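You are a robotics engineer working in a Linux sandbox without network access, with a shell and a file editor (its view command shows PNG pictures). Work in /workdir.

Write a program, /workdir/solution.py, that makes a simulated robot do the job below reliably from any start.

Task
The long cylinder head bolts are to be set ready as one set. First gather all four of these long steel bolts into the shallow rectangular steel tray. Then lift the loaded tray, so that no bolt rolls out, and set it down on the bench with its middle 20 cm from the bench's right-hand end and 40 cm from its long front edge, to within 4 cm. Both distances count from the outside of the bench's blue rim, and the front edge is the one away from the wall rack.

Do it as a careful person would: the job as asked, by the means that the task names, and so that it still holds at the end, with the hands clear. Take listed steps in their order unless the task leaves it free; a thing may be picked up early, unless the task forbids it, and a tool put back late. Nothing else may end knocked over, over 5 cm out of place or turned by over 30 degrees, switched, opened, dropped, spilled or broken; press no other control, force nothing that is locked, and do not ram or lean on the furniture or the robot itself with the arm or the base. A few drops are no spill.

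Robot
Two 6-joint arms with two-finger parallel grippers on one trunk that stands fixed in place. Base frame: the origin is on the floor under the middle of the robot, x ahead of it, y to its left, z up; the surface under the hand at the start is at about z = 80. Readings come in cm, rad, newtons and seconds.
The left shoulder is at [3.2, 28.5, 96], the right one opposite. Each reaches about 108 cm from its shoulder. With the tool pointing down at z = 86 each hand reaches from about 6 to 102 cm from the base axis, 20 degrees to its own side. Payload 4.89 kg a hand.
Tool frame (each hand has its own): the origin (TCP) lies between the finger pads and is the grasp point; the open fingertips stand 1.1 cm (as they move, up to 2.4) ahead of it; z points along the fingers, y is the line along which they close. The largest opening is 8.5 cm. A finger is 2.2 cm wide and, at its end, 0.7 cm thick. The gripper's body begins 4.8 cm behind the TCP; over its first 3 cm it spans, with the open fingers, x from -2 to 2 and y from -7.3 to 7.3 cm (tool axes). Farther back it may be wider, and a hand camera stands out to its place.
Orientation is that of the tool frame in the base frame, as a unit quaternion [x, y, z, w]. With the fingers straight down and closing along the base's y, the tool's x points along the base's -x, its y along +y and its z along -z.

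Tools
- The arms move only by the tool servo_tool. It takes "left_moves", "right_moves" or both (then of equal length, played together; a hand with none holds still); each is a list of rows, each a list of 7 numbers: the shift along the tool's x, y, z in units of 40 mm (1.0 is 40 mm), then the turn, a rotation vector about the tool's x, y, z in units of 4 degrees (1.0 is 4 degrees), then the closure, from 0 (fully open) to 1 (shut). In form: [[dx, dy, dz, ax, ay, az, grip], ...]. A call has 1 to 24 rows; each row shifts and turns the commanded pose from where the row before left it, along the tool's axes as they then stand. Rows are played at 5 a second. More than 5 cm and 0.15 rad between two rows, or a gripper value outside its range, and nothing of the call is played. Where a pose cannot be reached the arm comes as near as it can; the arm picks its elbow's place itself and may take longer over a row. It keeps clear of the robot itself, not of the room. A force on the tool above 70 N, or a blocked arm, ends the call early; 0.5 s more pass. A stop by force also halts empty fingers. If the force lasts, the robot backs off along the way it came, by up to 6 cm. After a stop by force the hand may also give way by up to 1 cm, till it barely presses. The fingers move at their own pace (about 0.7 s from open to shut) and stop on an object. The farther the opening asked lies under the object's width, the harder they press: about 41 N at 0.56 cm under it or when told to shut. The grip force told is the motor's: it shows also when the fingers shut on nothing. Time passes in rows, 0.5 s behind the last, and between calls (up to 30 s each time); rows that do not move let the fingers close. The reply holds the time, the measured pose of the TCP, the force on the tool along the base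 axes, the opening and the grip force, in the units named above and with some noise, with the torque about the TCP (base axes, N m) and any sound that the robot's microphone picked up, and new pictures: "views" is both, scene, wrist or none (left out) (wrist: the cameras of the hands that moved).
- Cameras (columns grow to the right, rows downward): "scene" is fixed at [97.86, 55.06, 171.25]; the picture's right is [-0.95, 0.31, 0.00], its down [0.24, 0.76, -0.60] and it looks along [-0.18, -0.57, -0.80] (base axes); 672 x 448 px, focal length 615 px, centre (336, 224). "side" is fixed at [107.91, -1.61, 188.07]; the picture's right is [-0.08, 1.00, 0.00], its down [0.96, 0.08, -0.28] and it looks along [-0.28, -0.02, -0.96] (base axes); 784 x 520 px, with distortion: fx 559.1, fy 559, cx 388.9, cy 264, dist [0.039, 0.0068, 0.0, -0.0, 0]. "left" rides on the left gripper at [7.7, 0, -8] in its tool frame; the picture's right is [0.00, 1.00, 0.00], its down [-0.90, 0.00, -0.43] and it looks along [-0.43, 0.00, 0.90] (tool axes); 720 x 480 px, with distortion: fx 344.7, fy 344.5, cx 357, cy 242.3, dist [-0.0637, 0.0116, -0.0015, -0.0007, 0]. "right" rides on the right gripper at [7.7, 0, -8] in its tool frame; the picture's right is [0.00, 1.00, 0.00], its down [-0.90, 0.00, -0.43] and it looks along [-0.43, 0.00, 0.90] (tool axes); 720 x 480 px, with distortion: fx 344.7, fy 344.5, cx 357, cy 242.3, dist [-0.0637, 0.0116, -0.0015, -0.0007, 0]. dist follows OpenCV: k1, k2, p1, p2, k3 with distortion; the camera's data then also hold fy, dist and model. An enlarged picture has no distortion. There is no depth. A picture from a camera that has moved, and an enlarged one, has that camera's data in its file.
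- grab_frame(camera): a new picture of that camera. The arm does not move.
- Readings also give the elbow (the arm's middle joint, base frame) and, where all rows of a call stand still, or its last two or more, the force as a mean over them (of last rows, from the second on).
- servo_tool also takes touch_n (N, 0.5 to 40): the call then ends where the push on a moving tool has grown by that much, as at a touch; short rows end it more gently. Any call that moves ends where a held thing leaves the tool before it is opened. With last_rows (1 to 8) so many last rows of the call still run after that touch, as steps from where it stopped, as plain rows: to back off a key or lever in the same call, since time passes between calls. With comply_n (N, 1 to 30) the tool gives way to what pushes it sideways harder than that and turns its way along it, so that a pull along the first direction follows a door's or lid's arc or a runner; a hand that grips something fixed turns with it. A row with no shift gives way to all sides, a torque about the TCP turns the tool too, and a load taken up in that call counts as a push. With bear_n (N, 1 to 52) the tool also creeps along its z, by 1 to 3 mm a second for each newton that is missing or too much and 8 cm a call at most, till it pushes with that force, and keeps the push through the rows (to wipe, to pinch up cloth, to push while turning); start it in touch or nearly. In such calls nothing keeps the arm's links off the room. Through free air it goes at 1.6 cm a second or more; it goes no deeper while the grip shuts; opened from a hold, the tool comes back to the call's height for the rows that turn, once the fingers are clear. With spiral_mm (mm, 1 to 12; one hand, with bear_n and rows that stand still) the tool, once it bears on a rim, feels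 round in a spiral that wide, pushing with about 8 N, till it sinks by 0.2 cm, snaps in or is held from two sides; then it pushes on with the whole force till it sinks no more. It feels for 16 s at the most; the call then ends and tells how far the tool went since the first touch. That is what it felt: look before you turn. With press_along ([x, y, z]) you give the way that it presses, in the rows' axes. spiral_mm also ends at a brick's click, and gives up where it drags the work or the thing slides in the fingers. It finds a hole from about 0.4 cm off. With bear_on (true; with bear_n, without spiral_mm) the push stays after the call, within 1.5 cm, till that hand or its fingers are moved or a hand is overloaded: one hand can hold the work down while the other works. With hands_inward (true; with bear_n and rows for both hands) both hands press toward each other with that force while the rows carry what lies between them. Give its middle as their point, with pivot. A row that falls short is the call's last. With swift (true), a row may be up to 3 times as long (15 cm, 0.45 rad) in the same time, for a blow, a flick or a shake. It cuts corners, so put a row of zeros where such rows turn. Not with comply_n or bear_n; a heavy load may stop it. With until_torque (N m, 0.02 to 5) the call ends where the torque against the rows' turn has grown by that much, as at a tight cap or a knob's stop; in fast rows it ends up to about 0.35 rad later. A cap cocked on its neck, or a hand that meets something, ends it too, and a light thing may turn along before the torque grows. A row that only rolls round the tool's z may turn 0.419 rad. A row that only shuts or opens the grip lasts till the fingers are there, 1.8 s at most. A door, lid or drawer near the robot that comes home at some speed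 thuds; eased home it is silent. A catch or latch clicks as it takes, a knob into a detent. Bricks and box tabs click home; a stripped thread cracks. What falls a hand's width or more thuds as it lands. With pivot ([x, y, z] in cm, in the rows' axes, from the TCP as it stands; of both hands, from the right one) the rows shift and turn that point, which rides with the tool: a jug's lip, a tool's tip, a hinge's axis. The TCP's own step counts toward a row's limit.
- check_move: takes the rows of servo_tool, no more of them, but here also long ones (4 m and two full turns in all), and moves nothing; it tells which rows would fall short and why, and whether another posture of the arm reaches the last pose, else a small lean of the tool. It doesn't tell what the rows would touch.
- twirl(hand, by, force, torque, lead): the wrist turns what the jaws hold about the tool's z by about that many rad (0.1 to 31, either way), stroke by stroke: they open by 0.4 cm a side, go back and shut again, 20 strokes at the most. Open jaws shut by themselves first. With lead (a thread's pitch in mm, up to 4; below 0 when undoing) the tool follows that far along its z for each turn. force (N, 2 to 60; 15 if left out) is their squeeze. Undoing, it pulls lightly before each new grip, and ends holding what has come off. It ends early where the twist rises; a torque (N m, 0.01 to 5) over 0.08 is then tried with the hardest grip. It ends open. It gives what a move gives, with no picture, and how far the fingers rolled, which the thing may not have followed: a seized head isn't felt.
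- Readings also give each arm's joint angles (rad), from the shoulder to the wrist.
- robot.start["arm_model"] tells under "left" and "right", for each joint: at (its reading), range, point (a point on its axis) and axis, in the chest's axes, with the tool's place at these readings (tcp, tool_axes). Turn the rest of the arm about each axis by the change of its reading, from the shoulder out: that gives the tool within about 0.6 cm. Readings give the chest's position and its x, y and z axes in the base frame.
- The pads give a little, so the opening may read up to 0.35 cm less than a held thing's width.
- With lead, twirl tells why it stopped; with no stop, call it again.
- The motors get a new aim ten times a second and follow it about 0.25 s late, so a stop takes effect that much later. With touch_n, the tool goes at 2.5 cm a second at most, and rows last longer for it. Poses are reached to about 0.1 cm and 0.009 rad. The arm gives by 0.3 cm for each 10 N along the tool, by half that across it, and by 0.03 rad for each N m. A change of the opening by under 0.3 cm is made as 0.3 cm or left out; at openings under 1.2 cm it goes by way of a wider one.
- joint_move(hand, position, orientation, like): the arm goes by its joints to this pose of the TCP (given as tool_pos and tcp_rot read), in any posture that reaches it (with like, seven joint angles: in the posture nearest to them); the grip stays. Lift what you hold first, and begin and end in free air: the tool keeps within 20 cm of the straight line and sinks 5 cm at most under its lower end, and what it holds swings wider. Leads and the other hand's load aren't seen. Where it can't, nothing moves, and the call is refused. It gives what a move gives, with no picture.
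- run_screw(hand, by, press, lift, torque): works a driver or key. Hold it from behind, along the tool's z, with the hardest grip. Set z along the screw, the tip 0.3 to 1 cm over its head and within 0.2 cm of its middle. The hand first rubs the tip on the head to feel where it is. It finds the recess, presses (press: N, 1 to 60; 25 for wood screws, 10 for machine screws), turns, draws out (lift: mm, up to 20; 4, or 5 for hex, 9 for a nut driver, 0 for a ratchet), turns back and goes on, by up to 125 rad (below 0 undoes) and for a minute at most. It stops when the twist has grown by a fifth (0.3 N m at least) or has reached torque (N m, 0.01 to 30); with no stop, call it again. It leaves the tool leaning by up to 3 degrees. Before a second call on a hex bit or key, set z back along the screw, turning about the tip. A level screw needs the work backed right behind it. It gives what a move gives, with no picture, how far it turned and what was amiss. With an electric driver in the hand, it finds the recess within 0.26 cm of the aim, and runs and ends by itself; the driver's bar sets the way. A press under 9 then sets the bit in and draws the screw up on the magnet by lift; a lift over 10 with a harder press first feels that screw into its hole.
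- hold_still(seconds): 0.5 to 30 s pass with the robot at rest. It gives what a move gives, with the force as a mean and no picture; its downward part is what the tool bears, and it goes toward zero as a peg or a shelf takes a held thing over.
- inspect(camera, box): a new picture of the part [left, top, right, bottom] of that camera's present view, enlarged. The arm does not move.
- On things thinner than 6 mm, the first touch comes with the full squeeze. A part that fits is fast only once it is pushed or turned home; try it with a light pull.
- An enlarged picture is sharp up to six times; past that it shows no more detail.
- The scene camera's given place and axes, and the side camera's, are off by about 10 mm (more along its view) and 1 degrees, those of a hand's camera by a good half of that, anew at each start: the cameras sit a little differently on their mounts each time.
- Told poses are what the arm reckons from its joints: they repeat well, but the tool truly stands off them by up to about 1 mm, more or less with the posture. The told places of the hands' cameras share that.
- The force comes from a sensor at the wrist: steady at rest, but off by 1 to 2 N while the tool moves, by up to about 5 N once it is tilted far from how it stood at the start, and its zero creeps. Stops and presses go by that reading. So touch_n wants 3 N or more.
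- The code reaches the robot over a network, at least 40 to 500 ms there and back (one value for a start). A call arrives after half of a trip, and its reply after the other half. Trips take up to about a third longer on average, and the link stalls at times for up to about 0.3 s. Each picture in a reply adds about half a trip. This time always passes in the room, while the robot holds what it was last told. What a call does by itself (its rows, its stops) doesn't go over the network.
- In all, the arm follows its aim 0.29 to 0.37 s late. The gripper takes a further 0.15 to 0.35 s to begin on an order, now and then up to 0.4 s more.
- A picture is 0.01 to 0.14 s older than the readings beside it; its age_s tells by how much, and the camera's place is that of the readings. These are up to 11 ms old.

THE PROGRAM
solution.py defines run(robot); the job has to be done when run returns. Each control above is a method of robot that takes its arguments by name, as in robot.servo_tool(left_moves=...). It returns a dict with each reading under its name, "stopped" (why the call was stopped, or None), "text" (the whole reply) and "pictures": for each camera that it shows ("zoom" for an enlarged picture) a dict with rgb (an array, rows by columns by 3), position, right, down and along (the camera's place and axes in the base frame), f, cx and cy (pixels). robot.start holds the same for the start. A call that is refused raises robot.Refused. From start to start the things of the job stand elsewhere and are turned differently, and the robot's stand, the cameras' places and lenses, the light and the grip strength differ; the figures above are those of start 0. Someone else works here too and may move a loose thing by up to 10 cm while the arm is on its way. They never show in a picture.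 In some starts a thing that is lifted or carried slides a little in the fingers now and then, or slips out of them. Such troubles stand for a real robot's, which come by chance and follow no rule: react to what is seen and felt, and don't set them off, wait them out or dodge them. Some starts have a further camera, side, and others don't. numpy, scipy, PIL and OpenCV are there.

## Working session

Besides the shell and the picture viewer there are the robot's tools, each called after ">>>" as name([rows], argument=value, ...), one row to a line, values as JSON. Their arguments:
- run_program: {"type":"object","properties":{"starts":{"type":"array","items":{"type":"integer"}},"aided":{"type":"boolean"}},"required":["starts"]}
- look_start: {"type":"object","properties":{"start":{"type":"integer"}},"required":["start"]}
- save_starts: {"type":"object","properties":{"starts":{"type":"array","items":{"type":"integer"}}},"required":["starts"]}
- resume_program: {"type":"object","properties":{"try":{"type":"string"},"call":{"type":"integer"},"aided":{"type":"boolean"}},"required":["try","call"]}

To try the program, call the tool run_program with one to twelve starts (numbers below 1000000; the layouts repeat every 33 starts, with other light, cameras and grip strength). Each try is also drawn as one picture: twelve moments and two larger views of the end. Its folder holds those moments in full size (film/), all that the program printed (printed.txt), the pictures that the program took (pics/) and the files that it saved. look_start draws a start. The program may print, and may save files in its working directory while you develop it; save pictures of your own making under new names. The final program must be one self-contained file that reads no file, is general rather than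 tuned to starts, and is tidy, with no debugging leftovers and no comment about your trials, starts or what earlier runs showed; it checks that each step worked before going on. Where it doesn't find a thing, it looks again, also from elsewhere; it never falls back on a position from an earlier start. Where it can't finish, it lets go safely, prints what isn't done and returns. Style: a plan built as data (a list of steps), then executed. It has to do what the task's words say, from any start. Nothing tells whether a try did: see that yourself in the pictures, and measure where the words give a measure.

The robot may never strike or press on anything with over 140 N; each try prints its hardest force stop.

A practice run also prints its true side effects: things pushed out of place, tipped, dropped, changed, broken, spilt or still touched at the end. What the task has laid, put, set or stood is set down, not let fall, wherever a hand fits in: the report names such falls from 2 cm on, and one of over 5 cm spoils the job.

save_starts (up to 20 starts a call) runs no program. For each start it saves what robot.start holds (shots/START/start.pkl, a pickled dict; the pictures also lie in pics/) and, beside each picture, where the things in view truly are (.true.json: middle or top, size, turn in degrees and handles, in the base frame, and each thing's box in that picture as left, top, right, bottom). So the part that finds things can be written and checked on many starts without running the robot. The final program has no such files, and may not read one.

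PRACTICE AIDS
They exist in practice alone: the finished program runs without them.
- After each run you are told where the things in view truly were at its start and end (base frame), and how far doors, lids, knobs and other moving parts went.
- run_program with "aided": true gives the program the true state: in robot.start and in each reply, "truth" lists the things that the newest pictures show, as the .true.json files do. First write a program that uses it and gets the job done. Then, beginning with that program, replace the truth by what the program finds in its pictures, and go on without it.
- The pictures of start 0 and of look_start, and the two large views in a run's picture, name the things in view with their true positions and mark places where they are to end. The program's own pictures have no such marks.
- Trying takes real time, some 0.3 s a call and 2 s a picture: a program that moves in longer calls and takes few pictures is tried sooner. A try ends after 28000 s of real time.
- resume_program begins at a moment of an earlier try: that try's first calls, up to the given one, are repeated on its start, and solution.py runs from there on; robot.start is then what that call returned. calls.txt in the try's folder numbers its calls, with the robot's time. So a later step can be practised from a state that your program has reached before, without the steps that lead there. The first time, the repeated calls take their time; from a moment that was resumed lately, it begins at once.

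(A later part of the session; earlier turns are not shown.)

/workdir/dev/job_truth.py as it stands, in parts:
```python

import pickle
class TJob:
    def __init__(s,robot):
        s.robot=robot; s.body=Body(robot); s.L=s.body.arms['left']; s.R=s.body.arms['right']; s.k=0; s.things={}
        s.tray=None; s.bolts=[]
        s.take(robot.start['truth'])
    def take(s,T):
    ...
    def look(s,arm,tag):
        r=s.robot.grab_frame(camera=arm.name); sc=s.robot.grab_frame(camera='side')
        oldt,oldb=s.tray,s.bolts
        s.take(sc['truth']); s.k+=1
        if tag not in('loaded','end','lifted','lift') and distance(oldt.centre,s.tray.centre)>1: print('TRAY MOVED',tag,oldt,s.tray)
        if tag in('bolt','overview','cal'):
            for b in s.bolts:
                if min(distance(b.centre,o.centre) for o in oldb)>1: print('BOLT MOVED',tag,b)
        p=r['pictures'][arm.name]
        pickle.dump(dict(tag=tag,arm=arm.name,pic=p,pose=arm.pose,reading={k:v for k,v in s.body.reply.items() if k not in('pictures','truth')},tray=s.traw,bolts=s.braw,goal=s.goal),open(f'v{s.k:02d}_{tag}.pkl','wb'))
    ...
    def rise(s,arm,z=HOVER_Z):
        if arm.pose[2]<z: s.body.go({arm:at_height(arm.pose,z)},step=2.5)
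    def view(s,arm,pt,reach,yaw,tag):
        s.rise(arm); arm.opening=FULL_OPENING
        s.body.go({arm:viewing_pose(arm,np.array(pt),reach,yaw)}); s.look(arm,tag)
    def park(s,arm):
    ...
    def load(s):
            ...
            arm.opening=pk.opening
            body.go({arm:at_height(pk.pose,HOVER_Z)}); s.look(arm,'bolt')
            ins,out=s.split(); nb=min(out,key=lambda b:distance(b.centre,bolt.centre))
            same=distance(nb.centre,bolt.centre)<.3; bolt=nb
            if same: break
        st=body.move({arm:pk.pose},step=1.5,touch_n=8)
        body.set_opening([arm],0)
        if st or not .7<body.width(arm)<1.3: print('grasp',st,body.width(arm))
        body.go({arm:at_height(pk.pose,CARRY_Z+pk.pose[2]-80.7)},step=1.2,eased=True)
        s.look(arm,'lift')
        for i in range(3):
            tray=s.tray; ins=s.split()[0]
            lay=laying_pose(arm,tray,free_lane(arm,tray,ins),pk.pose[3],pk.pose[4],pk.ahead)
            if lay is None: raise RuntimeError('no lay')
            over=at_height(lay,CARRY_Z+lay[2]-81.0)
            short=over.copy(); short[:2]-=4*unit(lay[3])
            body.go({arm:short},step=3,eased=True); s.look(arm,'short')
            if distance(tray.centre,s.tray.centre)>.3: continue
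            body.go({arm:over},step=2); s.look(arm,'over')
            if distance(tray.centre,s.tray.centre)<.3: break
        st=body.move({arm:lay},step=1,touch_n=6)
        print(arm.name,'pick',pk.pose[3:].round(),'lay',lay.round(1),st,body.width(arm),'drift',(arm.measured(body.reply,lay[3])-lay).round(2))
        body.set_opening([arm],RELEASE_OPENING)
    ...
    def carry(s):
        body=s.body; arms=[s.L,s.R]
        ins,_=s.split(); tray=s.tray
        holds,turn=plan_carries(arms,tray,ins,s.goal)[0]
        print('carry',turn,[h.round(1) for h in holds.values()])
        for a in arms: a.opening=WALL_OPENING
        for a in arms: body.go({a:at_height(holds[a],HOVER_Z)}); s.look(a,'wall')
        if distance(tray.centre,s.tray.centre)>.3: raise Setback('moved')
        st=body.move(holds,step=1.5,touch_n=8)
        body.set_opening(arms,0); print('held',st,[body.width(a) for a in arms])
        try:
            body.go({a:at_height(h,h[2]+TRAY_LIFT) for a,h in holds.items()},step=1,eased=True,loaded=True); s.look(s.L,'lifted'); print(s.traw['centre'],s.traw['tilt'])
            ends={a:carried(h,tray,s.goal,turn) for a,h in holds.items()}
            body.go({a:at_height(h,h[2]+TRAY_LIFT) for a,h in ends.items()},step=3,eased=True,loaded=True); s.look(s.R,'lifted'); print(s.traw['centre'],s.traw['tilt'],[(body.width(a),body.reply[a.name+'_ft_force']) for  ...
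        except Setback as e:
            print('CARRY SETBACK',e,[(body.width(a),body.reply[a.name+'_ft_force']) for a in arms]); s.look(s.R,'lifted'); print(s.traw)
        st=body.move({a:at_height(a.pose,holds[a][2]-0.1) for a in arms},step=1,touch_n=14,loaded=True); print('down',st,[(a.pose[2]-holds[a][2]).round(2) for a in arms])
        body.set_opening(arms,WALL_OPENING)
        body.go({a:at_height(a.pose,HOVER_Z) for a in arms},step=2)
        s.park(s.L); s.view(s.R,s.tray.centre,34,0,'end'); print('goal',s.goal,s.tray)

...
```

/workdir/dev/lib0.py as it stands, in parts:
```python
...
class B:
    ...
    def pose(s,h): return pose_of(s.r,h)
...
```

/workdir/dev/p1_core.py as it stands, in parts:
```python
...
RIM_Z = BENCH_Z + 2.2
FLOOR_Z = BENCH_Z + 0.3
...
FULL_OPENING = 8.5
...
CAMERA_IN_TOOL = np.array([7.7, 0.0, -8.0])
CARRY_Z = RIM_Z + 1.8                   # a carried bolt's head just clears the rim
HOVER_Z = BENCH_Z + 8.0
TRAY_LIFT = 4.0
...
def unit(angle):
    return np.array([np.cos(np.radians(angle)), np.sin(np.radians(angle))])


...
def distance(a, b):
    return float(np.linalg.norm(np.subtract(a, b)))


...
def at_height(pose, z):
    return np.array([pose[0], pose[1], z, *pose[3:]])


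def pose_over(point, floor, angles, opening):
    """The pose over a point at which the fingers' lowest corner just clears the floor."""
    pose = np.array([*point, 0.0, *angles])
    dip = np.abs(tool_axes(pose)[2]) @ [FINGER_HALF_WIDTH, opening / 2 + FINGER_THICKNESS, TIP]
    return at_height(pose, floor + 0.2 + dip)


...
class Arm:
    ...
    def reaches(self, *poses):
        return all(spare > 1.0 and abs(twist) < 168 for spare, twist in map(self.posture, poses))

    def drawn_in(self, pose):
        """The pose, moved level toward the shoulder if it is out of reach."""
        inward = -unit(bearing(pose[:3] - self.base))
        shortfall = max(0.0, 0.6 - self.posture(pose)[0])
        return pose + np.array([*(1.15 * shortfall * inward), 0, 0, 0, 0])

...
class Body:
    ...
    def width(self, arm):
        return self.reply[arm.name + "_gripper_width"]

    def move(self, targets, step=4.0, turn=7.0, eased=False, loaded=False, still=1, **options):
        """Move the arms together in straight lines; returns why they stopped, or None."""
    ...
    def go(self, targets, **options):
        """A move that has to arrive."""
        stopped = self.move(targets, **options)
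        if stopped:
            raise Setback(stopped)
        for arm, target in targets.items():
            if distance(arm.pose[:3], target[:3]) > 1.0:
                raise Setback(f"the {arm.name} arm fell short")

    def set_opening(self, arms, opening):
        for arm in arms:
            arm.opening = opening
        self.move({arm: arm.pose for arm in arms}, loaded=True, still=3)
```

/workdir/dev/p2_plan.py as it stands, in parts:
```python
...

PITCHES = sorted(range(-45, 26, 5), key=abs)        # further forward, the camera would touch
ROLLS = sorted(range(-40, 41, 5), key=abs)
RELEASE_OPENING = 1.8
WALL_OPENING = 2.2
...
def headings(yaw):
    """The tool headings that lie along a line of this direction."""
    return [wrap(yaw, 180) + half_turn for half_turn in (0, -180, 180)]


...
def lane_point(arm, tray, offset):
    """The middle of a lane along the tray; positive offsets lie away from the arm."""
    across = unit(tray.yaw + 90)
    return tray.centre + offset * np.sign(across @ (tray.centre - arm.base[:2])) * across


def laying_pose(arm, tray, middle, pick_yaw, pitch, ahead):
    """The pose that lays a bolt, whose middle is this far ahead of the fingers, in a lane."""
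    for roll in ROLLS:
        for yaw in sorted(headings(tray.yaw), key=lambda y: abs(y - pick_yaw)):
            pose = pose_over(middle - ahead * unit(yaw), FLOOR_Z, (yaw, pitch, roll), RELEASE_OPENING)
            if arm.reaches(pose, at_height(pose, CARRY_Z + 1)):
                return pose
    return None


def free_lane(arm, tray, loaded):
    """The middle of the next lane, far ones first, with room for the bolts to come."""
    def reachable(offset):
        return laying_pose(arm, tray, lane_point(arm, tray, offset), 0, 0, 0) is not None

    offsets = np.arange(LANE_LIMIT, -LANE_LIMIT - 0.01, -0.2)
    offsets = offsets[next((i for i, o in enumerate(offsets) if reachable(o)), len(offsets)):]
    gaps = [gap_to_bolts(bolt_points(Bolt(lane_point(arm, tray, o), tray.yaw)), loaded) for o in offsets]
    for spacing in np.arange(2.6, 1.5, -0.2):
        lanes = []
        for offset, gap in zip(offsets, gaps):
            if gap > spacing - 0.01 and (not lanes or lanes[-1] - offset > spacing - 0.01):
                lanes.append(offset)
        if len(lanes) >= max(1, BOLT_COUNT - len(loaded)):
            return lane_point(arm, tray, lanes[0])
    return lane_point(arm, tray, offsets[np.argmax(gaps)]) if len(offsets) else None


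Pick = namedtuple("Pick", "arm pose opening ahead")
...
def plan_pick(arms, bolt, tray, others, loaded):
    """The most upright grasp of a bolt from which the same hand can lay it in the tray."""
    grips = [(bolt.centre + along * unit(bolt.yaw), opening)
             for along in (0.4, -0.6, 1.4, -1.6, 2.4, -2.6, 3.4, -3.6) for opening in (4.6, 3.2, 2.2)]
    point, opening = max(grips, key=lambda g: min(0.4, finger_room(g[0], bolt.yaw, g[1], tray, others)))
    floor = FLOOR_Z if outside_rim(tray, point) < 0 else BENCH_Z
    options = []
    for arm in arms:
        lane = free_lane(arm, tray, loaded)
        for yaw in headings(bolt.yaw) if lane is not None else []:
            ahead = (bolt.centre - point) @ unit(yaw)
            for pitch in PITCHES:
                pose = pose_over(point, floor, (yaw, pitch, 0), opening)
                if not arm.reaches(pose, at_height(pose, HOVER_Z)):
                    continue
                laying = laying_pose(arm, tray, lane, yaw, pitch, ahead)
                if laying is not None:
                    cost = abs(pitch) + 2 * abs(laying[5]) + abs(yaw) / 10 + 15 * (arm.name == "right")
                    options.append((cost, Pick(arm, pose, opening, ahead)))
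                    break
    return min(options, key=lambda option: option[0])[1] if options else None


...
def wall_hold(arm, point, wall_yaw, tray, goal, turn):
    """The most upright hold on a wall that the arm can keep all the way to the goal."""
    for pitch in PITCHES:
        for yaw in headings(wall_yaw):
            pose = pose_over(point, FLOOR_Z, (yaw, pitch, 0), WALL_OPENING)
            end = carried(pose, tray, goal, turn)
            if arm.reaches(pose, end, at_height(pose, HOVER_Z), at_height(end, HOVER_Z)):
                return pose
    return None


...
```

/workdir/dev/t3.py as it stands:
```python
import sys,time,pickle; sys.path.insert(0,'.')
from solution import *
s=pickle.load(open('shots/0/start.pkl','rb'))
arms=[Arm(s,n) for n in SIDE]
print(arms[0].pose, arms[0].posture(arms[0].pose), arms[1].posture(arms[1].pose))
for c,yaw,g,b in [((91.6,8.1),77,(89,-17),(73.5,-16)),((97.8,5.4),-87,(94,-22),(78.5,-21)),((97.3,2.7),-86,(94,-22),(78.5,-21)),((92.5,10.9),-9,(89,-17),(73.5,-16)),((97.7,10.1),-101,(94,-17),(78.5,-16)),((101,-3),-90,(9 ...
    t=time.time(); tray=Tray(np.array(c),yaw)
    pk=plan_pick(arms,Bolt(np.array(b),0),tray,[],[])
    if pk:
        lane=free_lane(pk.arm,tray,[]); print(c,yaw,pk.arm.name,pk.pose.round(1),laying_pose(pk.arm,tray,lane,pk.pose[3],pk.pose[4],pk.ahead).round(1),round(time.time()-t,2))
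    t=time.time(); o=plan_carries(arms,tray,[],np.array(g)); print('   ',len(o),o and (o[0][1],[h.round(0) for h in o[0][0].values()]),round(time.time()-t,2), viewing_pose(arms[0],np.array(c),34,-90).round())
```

```bash
cd /workdir; python3 - <<'E'
import re
p=open('dev/p2_plan.py').read()
p=p.replace("PITCHES = sorted(range(-45, 26, 5), key=abs) ","PITCHES = sorted(range(-45, 36, 5), key=abs) ")
p=p.replace("arm.reaches(pose, end, at_height(pose, HOVER_Z), at_height(end, HOVER_Z))","arm.reaches(pose, end, raised(pose, TRAY_LIFT), raised(end, TRAY_LIFT))")
open('dev/p2_plan.py','w').write(p)
p=open('dev/p1_core.py').read()
p=p.replace("def pose_over(","def raised(pose, rise):\n    return at_height(pose, pose[2] + rise)\n\n\ndef pose_over(")
p=p.replace("abs(twist) < 168","abs(twist) < 170")
open('dev/p1_core.py','w').write(p)
p=open('dev/job_truth.py').read()
p=p.replace("body.go({a:at_height(holds[a],HOVER_Z)}); s.look(a,'wall')","body.go({a:raised(holds[a],5)}); s.look(a,'wall')").replace("body.go({a:at_height(a.pose,HOVER_Z) for a in arms},step=2)","body.go({a:raised(a.pose,5) for a in arms},step=2)")
open('dev/job_truth.py','w').write(p)
E
cat dev/p1_core.py dev/p2_plan.py dev/job_truth.py > solution.py; python3 dev/t3.py | grep '^   '
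```

```text
    14 (0, [array([ 94.,  18.,  81., -13.,  20.,   0.]), array([ 89.,  -1.,  81., 167., -10.,   0.])]) 0.08 [ 86.   4. 103. -90.  -4.  14.]
    5 (0, [array([  97.,   15.,   82., -177.,  -40.,    0.]), array([98., -4., 81.,  3., 25.,  0.])]) 0.14 [ 90.   3. 102. -90.  -3.  19.]
    5 (0, [array([  97.,   12.,   82., -176.,  -40.,    0.]), array([98., -7., 81.,  4., 20.,  0.])]) 0.13 [ 88.   1. 102. -90.  -0.  23.]
    14 (0, [array([94., 18., 81., -9., 25.,  0.]), array([ 91.,   4.,  81., 171., -20.,   0.])]) 0.1 [ 87.   7. 103. -90.  -5.  14.]
    7 (0, [array([100.,  20.,  82., -11.,  35.,   0.]), array([ 96.,   1.,  82., 169., -30.,   0.])]) 0.14 [ 90.   7. 102. -90.  -3.  19.]
    4 (0, [array([ 101.,    7.,   82., -180.,  -40.,    0.]), array([101., -13.,  81.,   0.,  25.,   0.])]) 0.13 [ 90.  -4. 101. -90.   3.  27.]
```

>>> run_program(starts=[8,7], aided=true)

```text
start 8: the program ran to its end; ended at 194 s after 144 calls; force stops 0; side effects: head bolt was dropped, not set down; head bolt was dropped, not set down; cylinder head bolt was let fall 8 cm into its place; cylinder head bolt was let fall 7 cm into its place; picture: runs/006_start8/film.png
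truly, at the start (base frame, cm): cylinder head bolt middle [78.5, 9.0, 80.7], turned -90.0 degrees; cam cap tray top [97.3, 2.7, 80.3], turned -86.0 degrees; cylinder head bolt middle [78.5, -1.0, 80.7], turned -90.0 degrees; cylinder head bolt middle [78.5, -11.0, 80.7], turned -90.0 degrees; cylinder head bolt middle [78.5, -21.0, 80.7], turned -90.0 degrees; cam cap tray middle [97.3, 2.7, 81.1], turned -86.0 degrees; far end of the workbench top [90.0, -6.0, 80.0], turned -90.0 degrees
truly, at the end (base frame, cm): cylinder head bolt middle [95.6, -25.0, 81.2], turned 178.0 degrees; cam cap tray top [94.0, -21.9, 80.3], turned -87.0 degrees; cylinder head bolt middle [96.4, -26.3, 81.9], turned -40.0 degrees; cylinder head bolt middle [92.6, -22.0, 81.1], turned -179.0 degrees; cylinder head bolt middle [90.0, -22.1, 81.1], turned -177.0 degrees; cam cap tray middle [94.0, -21.9, 81.1], turned -87.0 degrees; far end of the workbench top [90.0, -6.0, 80.0], turned -90.0 degrees; socket middle [115.0, -31.0, 81.4], turned -90.0 degrees
SETBACK the left arm fell short [0.91, 8.52]
[{'name': 'cylinder head bolt', 'centre': [100.2, -0.3, 84.8], 'size': [1.9, 1.9, 13.1], 'yaw': 4.0, 'tilt': 88, 'foot_top_z': [83.2, 86.4]}, {'name': 'cylinder head bolt', 'centre': [78.5, -1.0, 80.7], 'size': [1.9, 1.9, 13.1], 'yaw': -90.0, 'tilt': 88, 'foot_top_z': [79.5, 82.0]}, {'name': 'cylinder head bolt', 'centre': [78.5, -11.0, 80.7], 'size': [1.9, 1.9, 13.1], 'yaw': -90.0, 'tilt': 88, 'foot_top_z': [79.5, 82.0]}, {'name': 'cylinder head bolt', 'centre': [78.5, -21.0, 80.7], 'size': [1.9, 1.9, 13.1], 'yaw': -90.0, 'tilt': 88, 'foot_top_z': [79.5, 82.0]}]
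BOLT MOVED overview Bolt(centre=array([98.9, -0.1]), yaw=266.0)
SETBACK the left arm fell short [0.91, 8.52]
[{'name': 'cylinder head bolt', 'centre': [98.9, -0.1, 81.2], 'size': [1.9, 1.9, 13.1], 'yaw': 176.0, 'tilt': 88, 'foot_top_z': [79.6, 82.7]}, {'name': 'cylinder head bolt', 'centre': [100.2, -0.3, 84.9], 'size': [1.9, 1.9, 13.1], 'yaw': 4.0, 'tilt': 88, 'foot_top_z': [83.3, 86.5]}, {'name': 'cylinder head bolt', 'centre': [78.5, -11.0, 80.7], 'size': [1.9, 1.9, 13.1], 'yaw': -90.0, 'tilt': 88, 'foot_top_z': [79.5, 82.0]}, {'name': 'cylinder head bolt', 'centre': [78.5, -21.0, 80.7], 'size': [1.9, 1.9, 13.1], 'yaw': -90.0, 'tilt': 88, 'foot_top_z': [79.5, 82.0]}]
BOLT MOVED overview Bolt(centre=array([99.7, -1.7]), yaw=52.0)
left pick [0. 5. 0.] lay [ 95.2   2.2  81.6 -87.    5.   20. ] None 0.91 drift [ 0.05 -0.02  0.04 -0.07 -0.04 -0.06]
left pick [ 0. 20.  0.] lay [ 93.2   2.1  81.5 -87.   20.    5. ] None 0.91 drift [ 0.04 -0.06 -0.01 -0.08  0.1  -0.16]
carry 0 [array([  96.9,   12.4,   81.6, -177. ,  -40. ,    0. ]), array([97.9, -7. , 81.4,  3. , 20. ,  0. ])]
held stopped in row 4 (right hand): the force on the tool changed by as much as was asked; the commanded pose now lies on the row's line, as far along as the tool got [0.0, 0.0]
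[97.4, 2.7, 81.1] 0
[97.4, 2.7, 81.1] 0 [(0.0, [0.4, 1.2, 0.2]), (0.0, [0.8, -0.9, -0.5])]
down None [np.float64(-0.1), np.float64(-0.1)]
goal [ 94. -22.] Tray(centre=array([97.4,  2.7]), yaw=-87.0)
carry 0 [array([  94.4,   12.3,   81.6, -177. ,  -35. ,    0. ]), array([100.4,  -6.9,  81.4,   3. ,  25. ,   0. ])]
held None [0.29, 0.29]
[97.4, 2.7, 85.0] 0
[94.1, -22.0, 85.0] 1 [(0.31, [1.6, 1.5, -2.4]), (0.31, [-0.2, -1.2, -4.7])]
down None [np.float64(-0.1), np.float64(-0.1)]
goal [ 94. -22.] Tray(centre=array([ 94. , -21.9]), yaw=-87.0)

start 7: the program ran to its end; ended at 237 s after 148 calls; force stops 0; side effects: none; picture: runs/006_start7/film.png
truly, at the start (base frame, cm): cylinder head bolt middle [73.5, 14.0, 80.7], turned -90.0 degrees; cam cap tray top [92.5, 10.9, 80.3], turned -9.0 degrees; cylinder head bolt middle [73.5, 4.0, 80.7], turned -90.0 degrees; cylinder head bolt middle [73.5, -6.0, 80.7], turned -90.0 degrees; cylinder head bolt middle [73.5, -16.0, 80.7], turned -90.0 degrees; cam cap tray middle [92.5, 10.9, 81.1], turned -9.0 degrees; far end of the workbench top [85.0, -1.0, 80.0], turned -90.0 degrees
truly, at the end (base frame, cm): cylinder head bolt middle [88.5, -21.2, 81.1], turned -97.0 degrees; cam cap tray top [89.0, -17.0, 80.3], turned -8.0 degrees; cylinder head bolt middle [88.9, -18.2, 81.2], turned 84.0 degrees; cylinder head bolt middle [89.1, -16.0, 81.1], turned 83.0 degrees; cylinder head bolt middle [89.4, -13.4, 81.1], turned 83.0 degrees; cam cap tray middle [89.0, -17.0, 81.1], turned -8.0 degrees; far end of the workbench top [85.0, -1.0, 80.0], turned -90.0 degrees; socket middle [110.0, -26.0, 81.4], turned -90.0 degrees
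SETBACK stopped in row 24 (left hand): the held thing left the tool; the commanded pose is now the measured one [0.0, 8.51]
[{'name': 'cylinder head bolt', 'centre': [80.4, 9.1, 80.7], 'size': [1.9, 1.9, 13.1], 'yaw': -177.0, 'tilt': 88, 'foot_top_z': [79.5, 82.0]}, {'name': 'cylinder head bolt', 'centre': [73.4, 4.0, 80.7], 'size': [1.9, 1.9, 13.1], 'yaw': -90.0, 'tilt': 88, 'foot_top_z': [79.5, 82.0]}, {'name': 'cylinder head bolt', 'centre': [73.5, -6.0, 80.7], 'size': [1.9, 1.9, 13.1], 'yaw': -90.0, 'tilt': 88, 'foot_top_z': [79.5, 82.0]}, {'name': 'cylinder head bolt', 'centre': [73.5, -16.0, 80.7], 'size': [1.9, 1.9, 13.1], 'yaw': -90.0, 'tilt': 88, 'foot_top_z': [79.5, 82.0]}]
left pick [-87.   0.   0.] lay [88.5  7.2 81.  -8.   0.   0. ] None 0.92 drift [-0.01 -0.    0.12 -0.15  0.23  0.02]
left pick [-180.    0.    0.] lay [ 92.    9.4  81.5  -8.    0.  -20. ] None 0.92 drift [ 0.01 -0.04  0.03  0.07  0.12  0.04]
left pick [-180.    0.    0.] lay [ 92.4  12.1  81.4  -8.    0.  -15. ] None 0.92 drift [ 0.02 -0.01  0.04 -0.03  0.36  0.05]
left pick [-180.    0.    0.] lay [ 92.7  14.7  81.3  -8.    0.  -10. ] None 0.92 drift [-0.    0.03 -0.   -0.05 -0.11  0.1 ]
carry 0 [array([93.6, 18.1, 81.4, -8. , 25. ,  0. ]), array([ 91.6,   3.7,  81.4, 172. , -20. ,   0. ])]
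held None [0.29, 0.29]
[92.7, 10.9, 84.9] 0
[89.0, -17.0, 84.7] 1 [(0.33, [1.5, 5.0, -2.2]), (0.33, [-3.0, -4.7, -5.5])]
down None [np.float64(-0.1), np.float64(-0.1)]
goal [ 89. -17.] Tray(centre=array([ 89., -17.]), yaw=-8.0)
```

```bash
cd /workdir; python3 - <<'E'
p=open('dev/p2_plan.py').read()
a=p.index("def laying_pose"); b=p.index("def free_lane")
p=p[:a]+'''def laying_poses(arm, tray, middle, pitch, ahead):
    """The poses that lay a bolt, whose middle is this far ahead of the fingers, in a lane."""
    for yaw in headings(tray.yaw):
        away = np.sign(unit(yaw + 90) @ (middle - arm.base[:2]))
        for roll in range(0, MOST_ROLL + 1, 5):
            pose = pose_over(middle - ahead * unit(yaw), FLOOR_Z, (yaw, pitch, away * roll), RELEASE_OPENING)
            if arm.reaches(pose, raised(pose, BOLT_LIFT)):
                yield pose
                break


def awkwardness(pick, laying):
    return abs(pick[4]) + 1.5 * abs(laying[5]) + abs(laying[3] - pick[3]) / 4 + abs(pick[3]) / 10


def plan_laying(pick, tray, middle):
    """The easiest pose that lays the bolt of this pick in a lane, or None."""
    poses = laying_poses(pick.arm, tray, middle, pick.pose[4], pick.ahead)
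    return min(poses, key=lambda pose: awkwardness(pick.pose, pose), default=None)


'''+p[b:]
p=p.replace("return laying_pose(arm, tray, lane_point(arm, tray, offset), 0, 0, 0) is not None","middle = lane_point(arm, tray, offset)\n        return any(True for pitch in (0, 20, -20) for _ in laying_poses(arm, tray, middle, pitch, 0))")
p=p.replace("ROLLS = sorted(range(-40, 41, 5), key=abs)\n","MOST_ROLL = 35\n")
a=p.index("            for pitch in PITCHES:\n                pose = pose_over(point, floor"); b=p.index("    return min(options, key=lambda option: option[0])[1] if options")
p=p[:a]+'''            for pitch in (0, 10, -10, 20, -20, 25, -30, -45):
                pick = Pick(arm, pose_over(point, floor, (yaw, pitch, 0), opening), opening, ahead)
                if not arm.reaches(pick.pose, at_height(pick.pose, HOVER_Z)):
                    continue
                laying = plan_laying(pick, tray, lane)
                if laying is not None:
                    options.append((awkwardness(pick.pose, laying) + 20 * (arm.name == "right"), pick))
'''+p[b:]
open('dev/p2_plan.py','w').write(p)
p=open('dev/p1_core.py').read()
p=p.replace("CARRY_Z = RIM_Z + 1.8                   # a carried bolt's head just clears the rim\n","BOLT_LIFT = 3.3                         # a carried bolt's head just clears the rim\n")
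p=p.replace("if distance(arm.pose[:3], target[:3]) > 1.0:","if distance(arm.pose[:3], arm.drawn_in(target)[:3]) > 1.0:")
open('dev/p1_core.py','w').write(p)
p=open('dev/job_truth.py').read()
p=p.replace("at_height(pk.pose,CARRY_Z+pk.pose[2]-80.7)","raised(pk.pose,BOLT_LIFT)").replace("at_height(lay,CARRY_Z+lay[2]-81.0)","raised(lay,BOLT_LIFT-.3)")
p=p.replace("lay=laying_pose(arm,tray,free_lane(arm,tray,ins),pk.pose[3],pk.pose[4],pk.ahead)","lay=plan_laying(pk,tray,free_lane(arm,tray,ins))")
p=p.replace("import pickle\n","import pickle\nLOG=open('log.txt','w')\ndef print(*a):\n    LOG.write(' '.join(str(x) for x in a)+'\\n'); LOG.flush()\n")
p=p.replace("        s.rise(arm); arm.opening=FULL_OPENING\n","        if arm.opening==0 and s.body.width(arm)>.6: s.body.move({arm:at_height(arm.pose,80.7)},step=1,touch_n=5); s.body.set_opening([arm],2)\n        s.rise(arm); arm.opening=FULL_OPENING\n")
p=p.replace("print('TRAY MOVED',tag,","print('TRAY MOVED',s.k,s.body.reply['time_s'],tag,").replace("print('BOLT MOVED',tag,b)","print('BOLT MOVED',s.k,s.body.reply['time_s'],tag,b)")
open('dev/job_truth.py','w').write(p)
p=open('dev/t3.py').read().replace("laying_pose(pk.arm,tray,lane,pk.pose[3],pk.pose[4],pk.ahead)","plan_laying(pk,tray,lane)")
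open('dev/t3.py','w').write(p)
E
cat dev/p1_core.py dev/p2_plan.py dev/job_truth.py > solution.py; cd dev; sed -i "s#sys.path.insert(0,'.')#sys.path.insert(0,'.'); import builtins#; s#^s=pickle#print=builtins.print\ns=pickle#" t3.py; cd ..; python3 dev/t3.py | grep -v '^   '; rm -f log.txt
```

```text
[ 5.28063000e+01  1.86400037e+01  1.03450004e+02 -1.14591406e-01
 -1.14591406e-01 -1.14591330e-04] (np.float64(29.043495069107287), np.float64(11.560804482109347)) (np.float64(20.090141289112225), np.float64(-6.590353708140611))
(91.6, 8.1) 77 left [ 73.9 -16.   80.7   0.    0.    0. ] [ 95.8   7.5  81.4  77.    0.  -15. ] 0.07
(97.8, 5.4) -87 left [ 78.9 -21.   81.1   0.   20.    0. ] [102.    5.2  82.  -87.   20.   25. ] 0.1
(97.3, 2.7) -86 left [ 78.9 -21.   81.1   0.   20.    0. ] [101.5   2.6  82.  -86.   20.   25. ] 0.06
(92.5, 10.9) -9 left [ 73.9 -16.   80.9   0.   10.    0. ] [92.2  6.7 81.2 -9.  10.  -0. ] 0.07
(97.7, 10.1) -101 left [ 78.9 -16.   80.9   0.   10.    0. ] [ 101.7    8.9   81.8 -101.    10.    25. ] 0.22
(101, -3) -90 left [ 78.9 -21.   81.1   0.   25.    0. ] [101.8  -3.4  82.2 -90.   25.   35. ] 0.34
```

>>> run_program(starts=[0,2,3,5,9,10,12,13,14,16,18,19], aided=true)

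```text
start 0: the program ran to its end; ended at 178 s after 127 calls; force stops 0; side effects: none; picture: runs/007_start0/film.png
truly, at the start (base frame, cm): cylinder head bolt middle [73.5, 14.0, 80.7], turned -90.0 degrees; cam cap tray top [91.6, 8.1, 80.3], turned 77.0 degrees; cylinder head bolt middle [73.5, 4.0, 80.7], turned -90.0 degrees; cylinder head bolt middle [73.5, -6.0, 80.7], turned -90.0 degrees; cylinder head bolt middle [73.5, -16.0, 80.7], turned -90.0 degrees; cam cap tray middle [91.6, 8.1, 81.1], turned 77.0 degrees; far end of the workbench top [85.0, -1.0, 80.0], turned -90.0 degrees
truly, at the end (base frame, cm): cylinder head bolt middle [93.3, -18.0, 81.1], turned -13.0 degrees; cam cap tray top [89.1, -16.9, 80.3], turned 77.0 degrees; cylinder head bolt middle [90.9, -17.5, 81.1], turned -13.0 degrees; cylinder head bolt middle [88.4, -16.8, 81.1], turned -13.0 degrees; cylinder head bolt middle [85.8, -16.2, 81.1], turned -13.0 degrees; cam cap tray middle [89.1, -16.9, 81.1], turned 77.0 degrees; far end of the workbench top [85.0, -1.0, 80.0], turned -90.0 degrees; socket middle [110.0, -26.0, 81.4], turned -90.0 degrees

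start 2: the program ran to its end; ended at 188 s after 127 calls; force stops 0; side effects: none; picture: runs/007_start2/film.png
truly, at the start (base frame, cm): cylinder head bolt middle [73.5, 19.0, 80.7], turned -90.0 degrees; cam cap tray top [92.0, 14.6, 80.3], turned 79.0 degrees; cylinder head bolt middle [73.5, 9.0, 80.7], turned -90.0 degrees; cylinder head bolt middle [73.5, -1.0, 80.7], turned -90.0 degrees; cylinder head bolt middle [73.5, -11.0, 80.7], turned -90.0 degrees; cam cap tray middle [92.0, 14.6, 81.1], turned 79.0 degrees; far end of the workbench top [85.0, 4.0, 80.0], turned -90.0 degrees
truly, at the end (base frame, cm): cylinder head bolt middle [93.4, -12.8, 81.1], turned -10.0 degrees; cam cap tray top [89.2, -12.0, 80.3], turned 79.0 degrees; cylinder head bolt middle [90.8, -12.3, 81.1], turned -10.0 degrees; cylinder head bolt middle [88.2, -11.8, 81.1], turned -10.0 degrees; cylinder head bolt middle [85.4, -11.3, 81.1], turned -10.0 degrees; cam cap tray middle [89.2, -12.0, 81.1], turned 79.0 degrees; far end of the workbench top [85.0, 4.0, 80.0], turned -90.0 degrees; socket middle [110.0, -21.0, 81.4], turned -90.0 degrees

start 3: the program ran to its end; ended at 188 s after 138 calls; force stops 0; side effects: none; picture: runs/007_start3/film.png
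truly, at the start (base frame, cm): cylinder head bolt middle [73.5, 9.0, 80.7], turned -90.0 degrees; cam cap tray top [90.4, 5.1, 80.3], turned -86.0 degrees; cylinder head bolt middle [73.5, -1.0, 80.7], turned -90.0 degrees; cylinder head bolt middle [73.5, -11.0, 80.7], turned -90.0 degrees; cylinder head bolt middle [73.5, -21.0, 80.7], turned -90.0 degrees; cam cap tray middle [90.4, 5.1, 81.1], turned -86.0 degrees; far end of the workbench top [85.0, -6.0, 80.0], turned -90.0 degrees
truly, at the end (base frame, cm): cylinder head bolt middle [93.5, -21.5, 81.1], turned -175.0 degrees; cam cap tray top [89.1, -22.0, 80.3], turned -85.0 degrees; cylinder head bolt middle [91.0, -21.8, 81.1], turned -176.0 degrees; cylinder head bolt middle [88.4, -22.0, 81.1], turned -176.0 degrees; cylinder head bolt middle [85.7, -22.2, 81.1], turned -175.0 degrees; cam cap tray middle [89.1, -22.0, 81.1], turned -85.0 degrees; far end of the workbench top [85.0, -6.0, 80.0], turned -90.0 degrees; socket middle [110.0, -31.0, 81.4], turned -90.0 degrees

start 5: the program ran to its end; ended at 258 s after 193 calls; force stops 0; side effects: none; picture: runs/007_start5/film.png
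truly, at the start (base frame, cm): cylinder head bolt middle [68.5, 9.0, 80.7], turned -90.0 degrees; cam cap tray top [86.9, 5.2, 80.3], turned -79.0 degrees; cylinder head bolt middle [68.5, -1.0, 80.7], turned -90.0 degrees; cylinder head bolt middle [68.5, -11.0, 80.7], turned -90.0 degrees; cylinder head bolt middle [68.5, -21.0, 80.7], turned -90.0 degrees; cam cap tray middle [86.9, 5.2, 81.1], turned -79.0 degrees; far end of the workbench top [80.0, -6.0, 80.0], turned -90.0 degrees
truly, at the end (base frame, cm): cylinder head bolt middle [88.3, -21.3, 81.1], turned -169.0 degrees; cam cap tray top [84.1, -22.0, 80.3], turned -79.0 degrees; cylinder head bolt middle [85.7, -21.9, 81.1], turned 11.0 degrees; cylinder head bolt middle [83.1, -22.3, 81.1], turned -169.0 degrees; cylinder head bolt middle [61.3, -20.5, 80.7], turned -174.0 degrees; cam cap tray middle [84.1, -22.0, 81.1], turned -79.0 degrees; far end of the workbench top [80.0, -6.0, 80.0], turned -90.0 degrees; socket middle [105.0, -31.0, 81.4], turned -90.0 degrees

start 9: the program ran to its end; ended at 181 s after 126 calls; force stops 0; side effects: none; picture: runs/007_start9/film.png
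truly, at the start (base frame, cm): cylinder head bolt middle [78.5, 9.0, 80.7], turned -90.0 degrees; cam cap tray top [97.8, 5.4, 80.3], turned -87.0 degrees; cylinder head bolt middle [78.5, -1.0, 80.7], turned -90.0 degrees; cylinder head bolt middle [78.5, -11.0, 80.7], turned -90.0 degrees; cylinder head bolt middle [78.5, -21.0, 80.7], turned -90.0 degrees; cam cap tray middle [97.8, 5.4, 81.1], turned -87.0 degrees; far end of the workbench top [90.0, -6.0, 80.0], turned -90.0 degrees
truly, at the end (base frame, cm): cylinder head bolt middle [99.4, -21.8, 81.2], turned -179.0 degrees; cam cap tray top [94.0, -22.1, 80.3], turned -87.0 degrees; cylinder head bolt middle [96.6, -21.9, 81.2], turned -175.0 degrees; cylinder head bolt middle [93.4, -22.1, 81.2], turned -176.0 degrees; cylinder head bolt middle [90.8, -22.2, 81.1], turned -177.0 degrees; cam cap tray middle [94.0, -22.1, 81.1], turned -87.0 degrees; far end of the workbench top [90.0, -6.0, 80.0], turned -90.0 degrees; socket middle [115.0, -31.0, 81.4], turned -90.0 degrees

start 10: the program ran to its end; ended at 201 s after 125 calls; force stops 0; side effects: none; picture: runs/007_start10/film.png
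truly, at the start (base frame, cm): cylinder head bolt middle [68.5, 19.0, 80.7], turned -90.0 degrees; cam cap tray top [84.6, 14.1, 80.3], turned -93.0 degrees; cylinder head bolt middle [68.5, 9.0, 80.7], turned -90.0 degrees; cylinder head bolt middle [68.5, -1.0, 80.7], turned -90.0 degrees; cylinder head bolt middle [68.5, -11.0, 80.7], turned -90.0 degrees; cam cap tray middle [84.6, 14.1, 81.1], turned -93.0 degrees; far end of the workbench top [80.0, 4.0, 80.0], turned -90.0 degrees
truly, at the end (base frame, cm): cylinder head bolt middle [88.3, -12.2, 81.1], turned -4.0 degrees; cam cap tray top [84.0, -11.9, 80.3], turned -93.0 degrees; cylinder head bolt middle [85.7, -12.1, 81.1], turned -3.0 degrees; cylinder head bolt middle [83.1, -11.9, 81.1], turned -3.0 degrees; cylinder head bolt middle [80.4, -11.8, 81.1], turned -3.0 degrees; cam cap tray middle [84.0, -11.9, 81.1], turned -93.0 degrees; far end of the workbench top [80.0, 4.0, 80.0], turned -90.0 degrees; socket middle [105.0, -21.0, 81.4], turned -90.0 degrees

start 12: the program ran to its end; ended at 161 s after 126 calls; force stops 0; side effects: none; picture: runs/007_start12/film.png
truly, at the start (base frame, cm): cylinder head bolt middle [73.5, 14.0, 80.7], turned -90.0 degrees; cam cap tray top [91.9, 10.5, 80.3], turned 107.0 degrees; cylinder head bolt middle [73.5, 4.0, 80.7], turned -90.0 degrees; cylinder head bolt middle [73.5, -6.0, 80.7], turned -90.0 degrees; cylinder head bolt middle [73.5, -16.0, 80.7], turned -90.0 degrees; cam cap tray middle [91.9, 10.5, 81.1], turned 107.0 degrees; far end of the workbench top [85.0, -1.0, 80.0], turned -90.0 degrees
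truly, at the end (base frame, cm): cylinder head bolt middle [93.1, -15.5, 81.1], turned -163.0 degrees; cam cap tray top [89.0, -17.0, 80.3], turned 107.0 degrees; cylinder head bolt middle [90.6, -16.3, 81.1], turned -163.0 degrees; cylinder head bolt middle [88.2, -17.1, 81.1], turned -162.0 degrees; cylinder head bolt middle [85.6, -17.9, 81.1], turned -163.0 degrees; cam cap tray middle [89.0, -17.0, 81.1], turned 107.0 degrees; far end of the workbench top [85.0, -1.0, 80.0], turned -90.0 degrees; socket middle [110.0, -26.0, 81.4], turned -90.0 degrees

start 13: the program ran to its end; ended at 171 s after 125 calls; force stops 0; side effects: none; picture: runs/007_start13/film.png
truly, at the start (base frame, cm): cylinder head bolt middle [78.5, 9.0, 80.7], turned -90.0 degrees; cam cap tray top [96.6, 3.1, 80.3], turned 84.0 degrees; cylinder head bolt middle [78.5, -1.0, 80.7], turned -90.0 degrees; cylinder head bolt middle [78.5, -11.0, 80.7], turned -90.0 degrees; cylinder head bolt middle [78.5, -21.0, 80.7], turned -90.0 degrees; cam cap tray middle [96.6, 3.1, 81.1], turned 84.0 degrees; far end of the workbench top [90.0, -6.0, 80.0], turned -90.0 degrees
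truly, at the end (base frame, cm): cylinder head bolt middle [98.3, -22.4, 81.1], turned -5.0 degrees; cam cap tray top [93.9, -22.0, 80.3], turned 84.0 degrees; cylinder head bolt middle [96.0, -22.3, 81.1], turned -6.0 degrees; cylinder head bolt middle [93.2, -22.0, 81.2], turned 173.0 degrees; cylinder head bolt middle [90.6, -21.5, 81.1], turned 174.0 degrees; cam cap tray middle [93.9, -22.0, 81.1], turned 84.0 degrees; far end of the workbench top [90.0, -6.0, 80.0], turned -90.0 degrees; socket middle [115.0, -31.0, 81.4], turned -90.0 degrees

start 14: the program ran to its end; ended at 277 s after 177 calls; force stops 0; side effects: none; picture: runs/007_start14/film.png
truly, at the start (base frame, cm): cylinder head bolt middle [78.5, 14.0, 80.7], turned -90.0 degrees; cam cap tray top [97.7, 10.1, 80.3], turned -101.0 degrees; cylinder head bolt middle [78.5, 4.0, 80.7], turned -90.0 degrees; cylinder head bolt middle [78.5, -6.0, 80.7], turned -90.0 degrees; cylinder head bolt middle [78.5, -16.0, 80.7], turned -90.0 degrees; cam cap tray middle [97.7, 10.1, 81.1], turned -101.0 degrees; far end of the workbench top [90.0, -1.0, 80.0], turned -90.0 degrees
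truly, at the end (base frame, cm): cylinder head bolt middle [98.4, -18.3, 81.1], turned -13.0 degrees; cam cap tray top [94.1, -17.0, 80.3], turned -103.0 degrees; cylinder head bolt middle [95.9, -17.8, 81.1], turned -12.0 degrees; cylinder head bolt middle [93.3, -17.1, 81.1], turned -13.0 degrees; cylinder head bolt middle [90.9, -16.5, 81.1], turned -13.0 degrees; cam cap tray middle [94.1, -17.0, 81.1], turned -103.0 degrees; far end of the workbench top [90.0, -1.0, 80.0], turned -90.0 degrees; socket middle [115.0, -26.0, 81.4], turned -90.0 degrees

start 16: the program ran to its end; ended at 234 s after 189 calls; force stops 0; side effects: none; picture: runs/007_start16/film.png
truly, at the start (base frame, cm): cylinder head bolt middle [73.5, 14.0, 80.7], turned -90.0 degrees; cam cap tray top [91.5, 8.7, 80.3], turned 0.0 degrees; cylinder head bolt middle [73.5, 4.0, 80.7], turned -90.0 degrees; cylinder head bolt middle [73.5, -6.0, 80.7], turned -90.0 degrees; cylinder head bolt middle [73.5, -16.0, 80.7], turned -90.0 degrees; cam cap tray middle [91.5, 8.7, 81.1], turned 0.0 degrees; far end of the workbench top [85.0, -1.0, 80.0], turned -90.0 degrees; used oil filter middle [103.2, 56.0, 110.0], turned -115.0 degrees
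truly, at the end (base frame, cm): cylinder head bolt middle [89.2, -21.0, 82.1], turned -89.0 degrees; cam cap tray top [89.0, -16.9, 81.3], turned 0.0 degrees; cylinder head bolt middle [61.6, 4.0, 80.7], turned -7.0 degrees; cylinder head bolt middle [73.5, -6.0, 80.7], turned -90.0 degrees; cylinder head bolt middle [73.3, -16.0, 80.7], turned -90.0 degrees; cam cap tray middle [89.1, -16.9, 82.0], turned 0.0 degrees; far end of the workbench top [85.0, -1.0, 80.0], turned -90.0 degrees; socket middle [110.0, -26.0, 81.4], turned -90.0 degrees

start 18: the program ran to its end; ended at 266 s after 201 calls; force stops 0; side effects: none; picture: runs/007_start18/film.png
truly, at the start (base frame, cm): cylinder head bolt middle [68.5, 9.0, 80.7], turned -90.0 degrees; cam cap tray top [84.7, 2.9, 80.3], turned 89.0 degrees; cylinder head bolt middle [68.5, -1.0, 80.7], turned -90.0 degrees; cylinder head bolt middle [68.5, -11.0, 80.7], turned -90.0 degrees; cylinder head bolt middle [68.5, -21.0, 80.7], turned -90.0 degrees; cam cap tray middle [84.7, 2.9, 81.1], turned 89.0 degrees; far end of the workbench top [80.0, -6.0, 80.0], turned -90.0 degrees
truly, at the end (base frame, cm): cylinder head bolt middle [88.4, -21.9, 81.1], turned -1.0 degrees; cam cap tray top [84.1, -22.0, 80.3], turned 89.0 degrees; cylinder head bolt middle [85.8, -22.0, 81.1], turned -1.0 degrees; cylinder head bolt middle [83.2, -21.9, 81.1], turned -1.0 degrees; cylinder head bolt middle [60.0, -21.8, 80.7], turned 16.0 degrees; cam cap tray middle [84.1, -22.0, 81.1], turned 89.0 degrees; far end of the workbench top [80.0, -6.0, 80.0], turned -90.0 degrees; socket middle [105.0, -31.0, 81.4], turned -90.0 degrees

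start 19: the program ran to its end; ended at 173 s after 125 calls; force stops 0; side effects: none; picture: runs/007_start19/film.png
truly, at the start (base frame, cm): cylinder head bolt middle [78.5, 9.0, 80.7], turned -90.0 degrees; cam cap tray top [96.0, 4.0, 80.3], turned -90.0 degrees; cylinder head bolt middle [78.5, -1.0, 80.7], turned -90.0 degrees; cylinder head bolt middle [78.5, -11.0, 80.7], turned -90.0 degrees; cylinder head bolt middle [78.5, -21.0, 80.7], turned -90.0 degrees; cam cap tray middle [96.0, 4.0, 81.1], turned -90.0 degrees; far end of the workbench top [90.0, -6.0, 80.0], turned -90.0 degrees
truly, at the end (base frame, cm): cylinder head bolt middle [98.8, -21.8, 81.1], turned -179.0 degrees; cam cap tray top [94.1, -22.0, 80.3], turned -90.0 degrees; cylinder head bolt middle [96.3, -21.9, 81.1], turned -179.0 degrees; cylinder head bolt middle [93.8, -21.8, 81.1], turned -180.0 degrees; cylinder head bolt middle [91.1, -21.9, 81.1], turned 180.0 degrees; cam cap tray middle [94.1, -22.0, 81.1], turned -90.0 degrees; far end of the workbench top [90.0, -6.0, 80.0], turned -90.0 degrees; socket middle [115.0, -31.0, 81.4], turned -90.0 degrees
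```

```bash
cd /workdir; for i in 0 2 3 5 9 10 12 13 14 16 18 19; do echo "== $i"; grep -v -e '^left pick.* None 0.9' -e '^\[{' -e '^goal' -e '^down None' runs/007_start$i/log.txt | sed 's/the commanded pose.*got//; s/; the commanded pose is now the measured one//; s/array//g; s/  */ /g' | cut -c1-150 | if [ $i = 5 -o $i = 14 -o $i = 16 -o $i = 18 -o $i = 3 ]; then cat; else grep -e MOVED -e SETB -e grasp -e pick -e stopped; fi; done
```

```text
== 0
== 2
left pick [0. 0. 0.] lay [91.1 15.2 81. 79. 0. -0. ] stopped in row 4 (left hand): the force on the tool changed by as much as was asked; 0.92 drift [
down stopped in row 6 (right hand): the force on the tool changed by as much as was asked; [np.float64(0.02), np.float64(0.88)]
== 3
SETBACK stopped in row 6 (left hand): the held thing left the tool [0.0, 8.53]
carry 0 [([ 89.7, 14.8, 81.4, -176. , -25. , 0. ]), ([91.1, -4.6, 81.2, 4. , 10. , 0. ])]
held None [0.27, 0.32]
[90.5, 5.2, 84.1] 4
[89.1, -21.9, 84.2] 4 [(0.35, [0.5, 3.5, -6.5]), (0.27, [-1.3, -5.1, -2.3])]
down stopped in row 5 (right hand): the force on the tool changed by as much as was asked; [np.float64(0.61), np.float64(1.54)]
== 5
SETBACK stopped in row 5 (left hand): the held thing left the tool [0.0, 8.52]
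SETBACK stopped in row 6 (left hand): the held thing left the tool [0.0, 8.52]
grasp stopped in row 6 (left hand): the force on the tool changed by as much as was asked; 0.0
left pick [-84. 0. 0.] lay [ 83.4 4.1 81. -79. 0. 0. ] None 0.0 drift [-0.01 0. -0.04 0.2 0.13 -0.34]
grasp stopped in row 6 (left hand): the force on the tool changed by as much as was asked; 0.0
left pick [-84. 0. 0.] lay [ 83.4 4.1 81. -79. 0. 0. ] None 0.0 drift [ 0.02 0.03 -0.03 0.2 -0. 0. ]
grasp stopped in row 6 (left hand): the force on the tool changed by as much as was asked; 0.0
left pick [-84. 0. 0.] lay [ 83.4 4.1 81. -79. 0. 0. ] None 0.0 drift [-0.01 -0.03 0. -0.04 0.32 -0.03]
carry 0 [([ 85. , 14.8, 81.3, -169. , -15. , 0. ]), ([88.8, -4.4, 81.1, 11. , 5. , 0. ])]
held None [0.31, 0.29]
[86.9, 5.2, 84.2] 4
[84.0, -22.0, 84.2] 4 [(0.29, [-1.6, 3.7, -2.0]), (0.36, [0.7, -3.2, -4.3])]
down stopped in row 6 (left hand): the force on the tool changed by as much as was asked; [np.float64(1.32), np.float64(0.63)]
== 9
== 10
left pick [0. 0. 0.] lay [81. 14.7 81. 87. 0. -0. ] stopped in row 4 (left hand): the force on the tool changed by as much as was asked; 0.93 drift [ 
== 12
== 13
== 14
carry 0 [([ 99.6, 19.7, 81.6, -11. , 35. , 0. ]), ([ 95.8, 0.5, 81.5, 169. , -30. , 0. ])]
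held None [0.28, 0.32]
CARRY SETBACK stopped in row 7 (left hand): the held thing left the tool [(0.0, [-1.0, 0.1, -0.5]), (0.56, [-1.2, 0.7, -6.0])]
{'name': 'cam cap tray', 'centre': [97.8, 9.8, 83.0], 'size': [20.0, 15.0, 2.2], 'yaw': -102.0, 'tilt': 11, 'foot_top_z': [80.0, 85.9]}
down stopped in row 5 (left hand): the force on the tool changed by as much as was asked; [np.float64(1.65), np.float64(0.77)]
carry 0 [([ 99.9, 19.4, 81.6, -12. , 35. , 0. ]), ([ 95.9, 0.4, 81.5, 168. , -30. , 0. ])]
held None [0.28, 0.28]
CARRY SETBACK stopped in row 8 (left hand): the held thing left the tool [(0.0, [-0.9, 0.1, -0.1]), (0.52, [-1.8, -0.2, -5.2])]
{'name': 'cam cap tray', 'centre': [97.9, 9.7, 82.9], 'size': [20.0, 15.0, 2.2], 'yaw': -102.0, 'tilt': 10, 'foot_top_z': [80.0, 85.7]}
down stopped in row 5 (left hand): the force on the tool changed by as much as was asked; [np.float64(1.64), np.float64(1.0)]
carry 0 [([100.2, 19.4, 81.6, -13. , 35. , 0. ]), ([ 95.8, 0.4, 81.5, 167. , -30. , 0. ])]
held None [0.28, 0.28]
[98.0, 9.9, 84.9] 0
[94.0, -17.0, 85.0] 0 [(0.32, [-0.6, 4.3, -3.4]), (0.28, [-1.8, -4.1, -3.3])]
== 16
SETBACK stopped in row 6 (left hand): the held thing left the tool [0.0, 8.51]
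SETBACK stopped in row 6 (left hand): the held thing left the tool [0.0, 8.51]
grasp stopped in row 6 (left hand): the force on the tool changed by as much as was asked; 0.0
left pick [83. 10. 0.] lay [91.9 7.3 81.2 0. 10. -0. ] None 0.0 drift [-0.02 0.05 -0.02 0.01 -0.24 0.11]
grasp stopped in row 6 (left hand): the force on the tool changed by as much as was asked; 0.0
left pick [83. 10. 0.] lay [91.9 7.3 81.2 0. 10. -0. ] None 0.0 drift [-0.01 0.02 -0.01 0.12 -0.24 0.1 ]
grasp stopped in row 6 (left hand): the force on the tool changed by as much as was asked; 0.0
left pick [83. 10. 0.] lay [91.9 7.3 81.2 0. 10. -0. ] None 0.0 drift [-0.03 0.08 -0.06 0.22 -0.02 -0.13]
grasp stopped in row 6 (left hand): the force on the tool changed by as much as was asked; 0.0
left pick [83. 10. 0.] lay [91.9 7.3 81.2 0. 10. -0. ] None 0.0 drift [-0. 0.03 -0.05 0.23 -0.13 -0.02]
grasp stopped in row 6 (left hand): the force on the tool changed by as much as was asked; 0.0
left pick [83. 10. 0.] lay [91.9 7.3 81.2 0. 10. -0. ] None 0.0 drift [-0.04 -0.02 -0.1 -0.22 -0.24 0.13]
carry 0 [([91.5, 16. , 81.4, 0. , 20. , 0. ]), ([91.5, 1.4, 81.3, 0. , 15. , 0. ])]
held None [0.29, 0.29]
[91.5, 8.7, 85.0] 0
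[89.0, -16.9, 84.9] 1 [(0.32, [0.8, 2.8, -3.2]), (0.32, [-1.4, -2.0, -0.5])]
down stopped in row 6 (right hand): the force on the tool changed by as much as was asked; [np.float64(1.09), np.float64(1.18)]
== 18
left pick [0. 0. 0.] lay [86.3 3.3 81. 89. 0. -0. ] stopped in row 4 (left hand): the force on the tool changed by as much as was asked; 0.93 drift [ 
SETBACK stopped in row 7 (left hand): the held thing left the tool [0.0, 8.53]
grasp stopped in row 6 (left hand): the force on the tool changed by as much as was asked; 0.0
left pick [-75. 0. 0.] lay [ 81.1 3.4 81. -91. 0. 0. ] None 0.0 drift [-0.02 -0.05 -0.03 -0.13 0.16 0. ]
grasp stopped in row 6 (left hand): the force on the tool changed by as much as was asked; 0.0
left pick [-75. 0. 0.] lay [ 81.1 3.4 81. -91. 0. 0. ] None 0.0 drift [ 0.02 0.03 0. 0.19 0.08 -0.4 ]
grasp stopped in row 6 (left hand): the force on the tool changed by as much as was asked; 0.0
left pick [-75. 0. 0.] lay [ 81.1 3.4 81. -91. 0. 0. ] None 0.0 drift [-0.03 -0.01 0.01 0.03 -0. 0.16]
grasp stopped in row 6 (left hand): the force on the tool changed by as much as was asked; 0.0
left pick [-74. 0. 0.] lay [ 81.1 3.4 81. -91. 0. 0. ] None 0.0 drift [-0.05 -0.02 -0.02 0.11 0. -0.32]
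carry 0 [([ 84.9, 12.6, 81.3, -181. , -15. , 0. ]), ([84.5, -6.8, 81. , -1. , 0. , 0. ])]
held None [0.28, 0.28]
[84.7, 3.0, 85.0] 0
[84.0, -21.9, 85.0] 1 [(0.28, [-1.1, 2.8, -3.6]), (0.28, [-0.2, -2.8, -2.9])]
== 19
```

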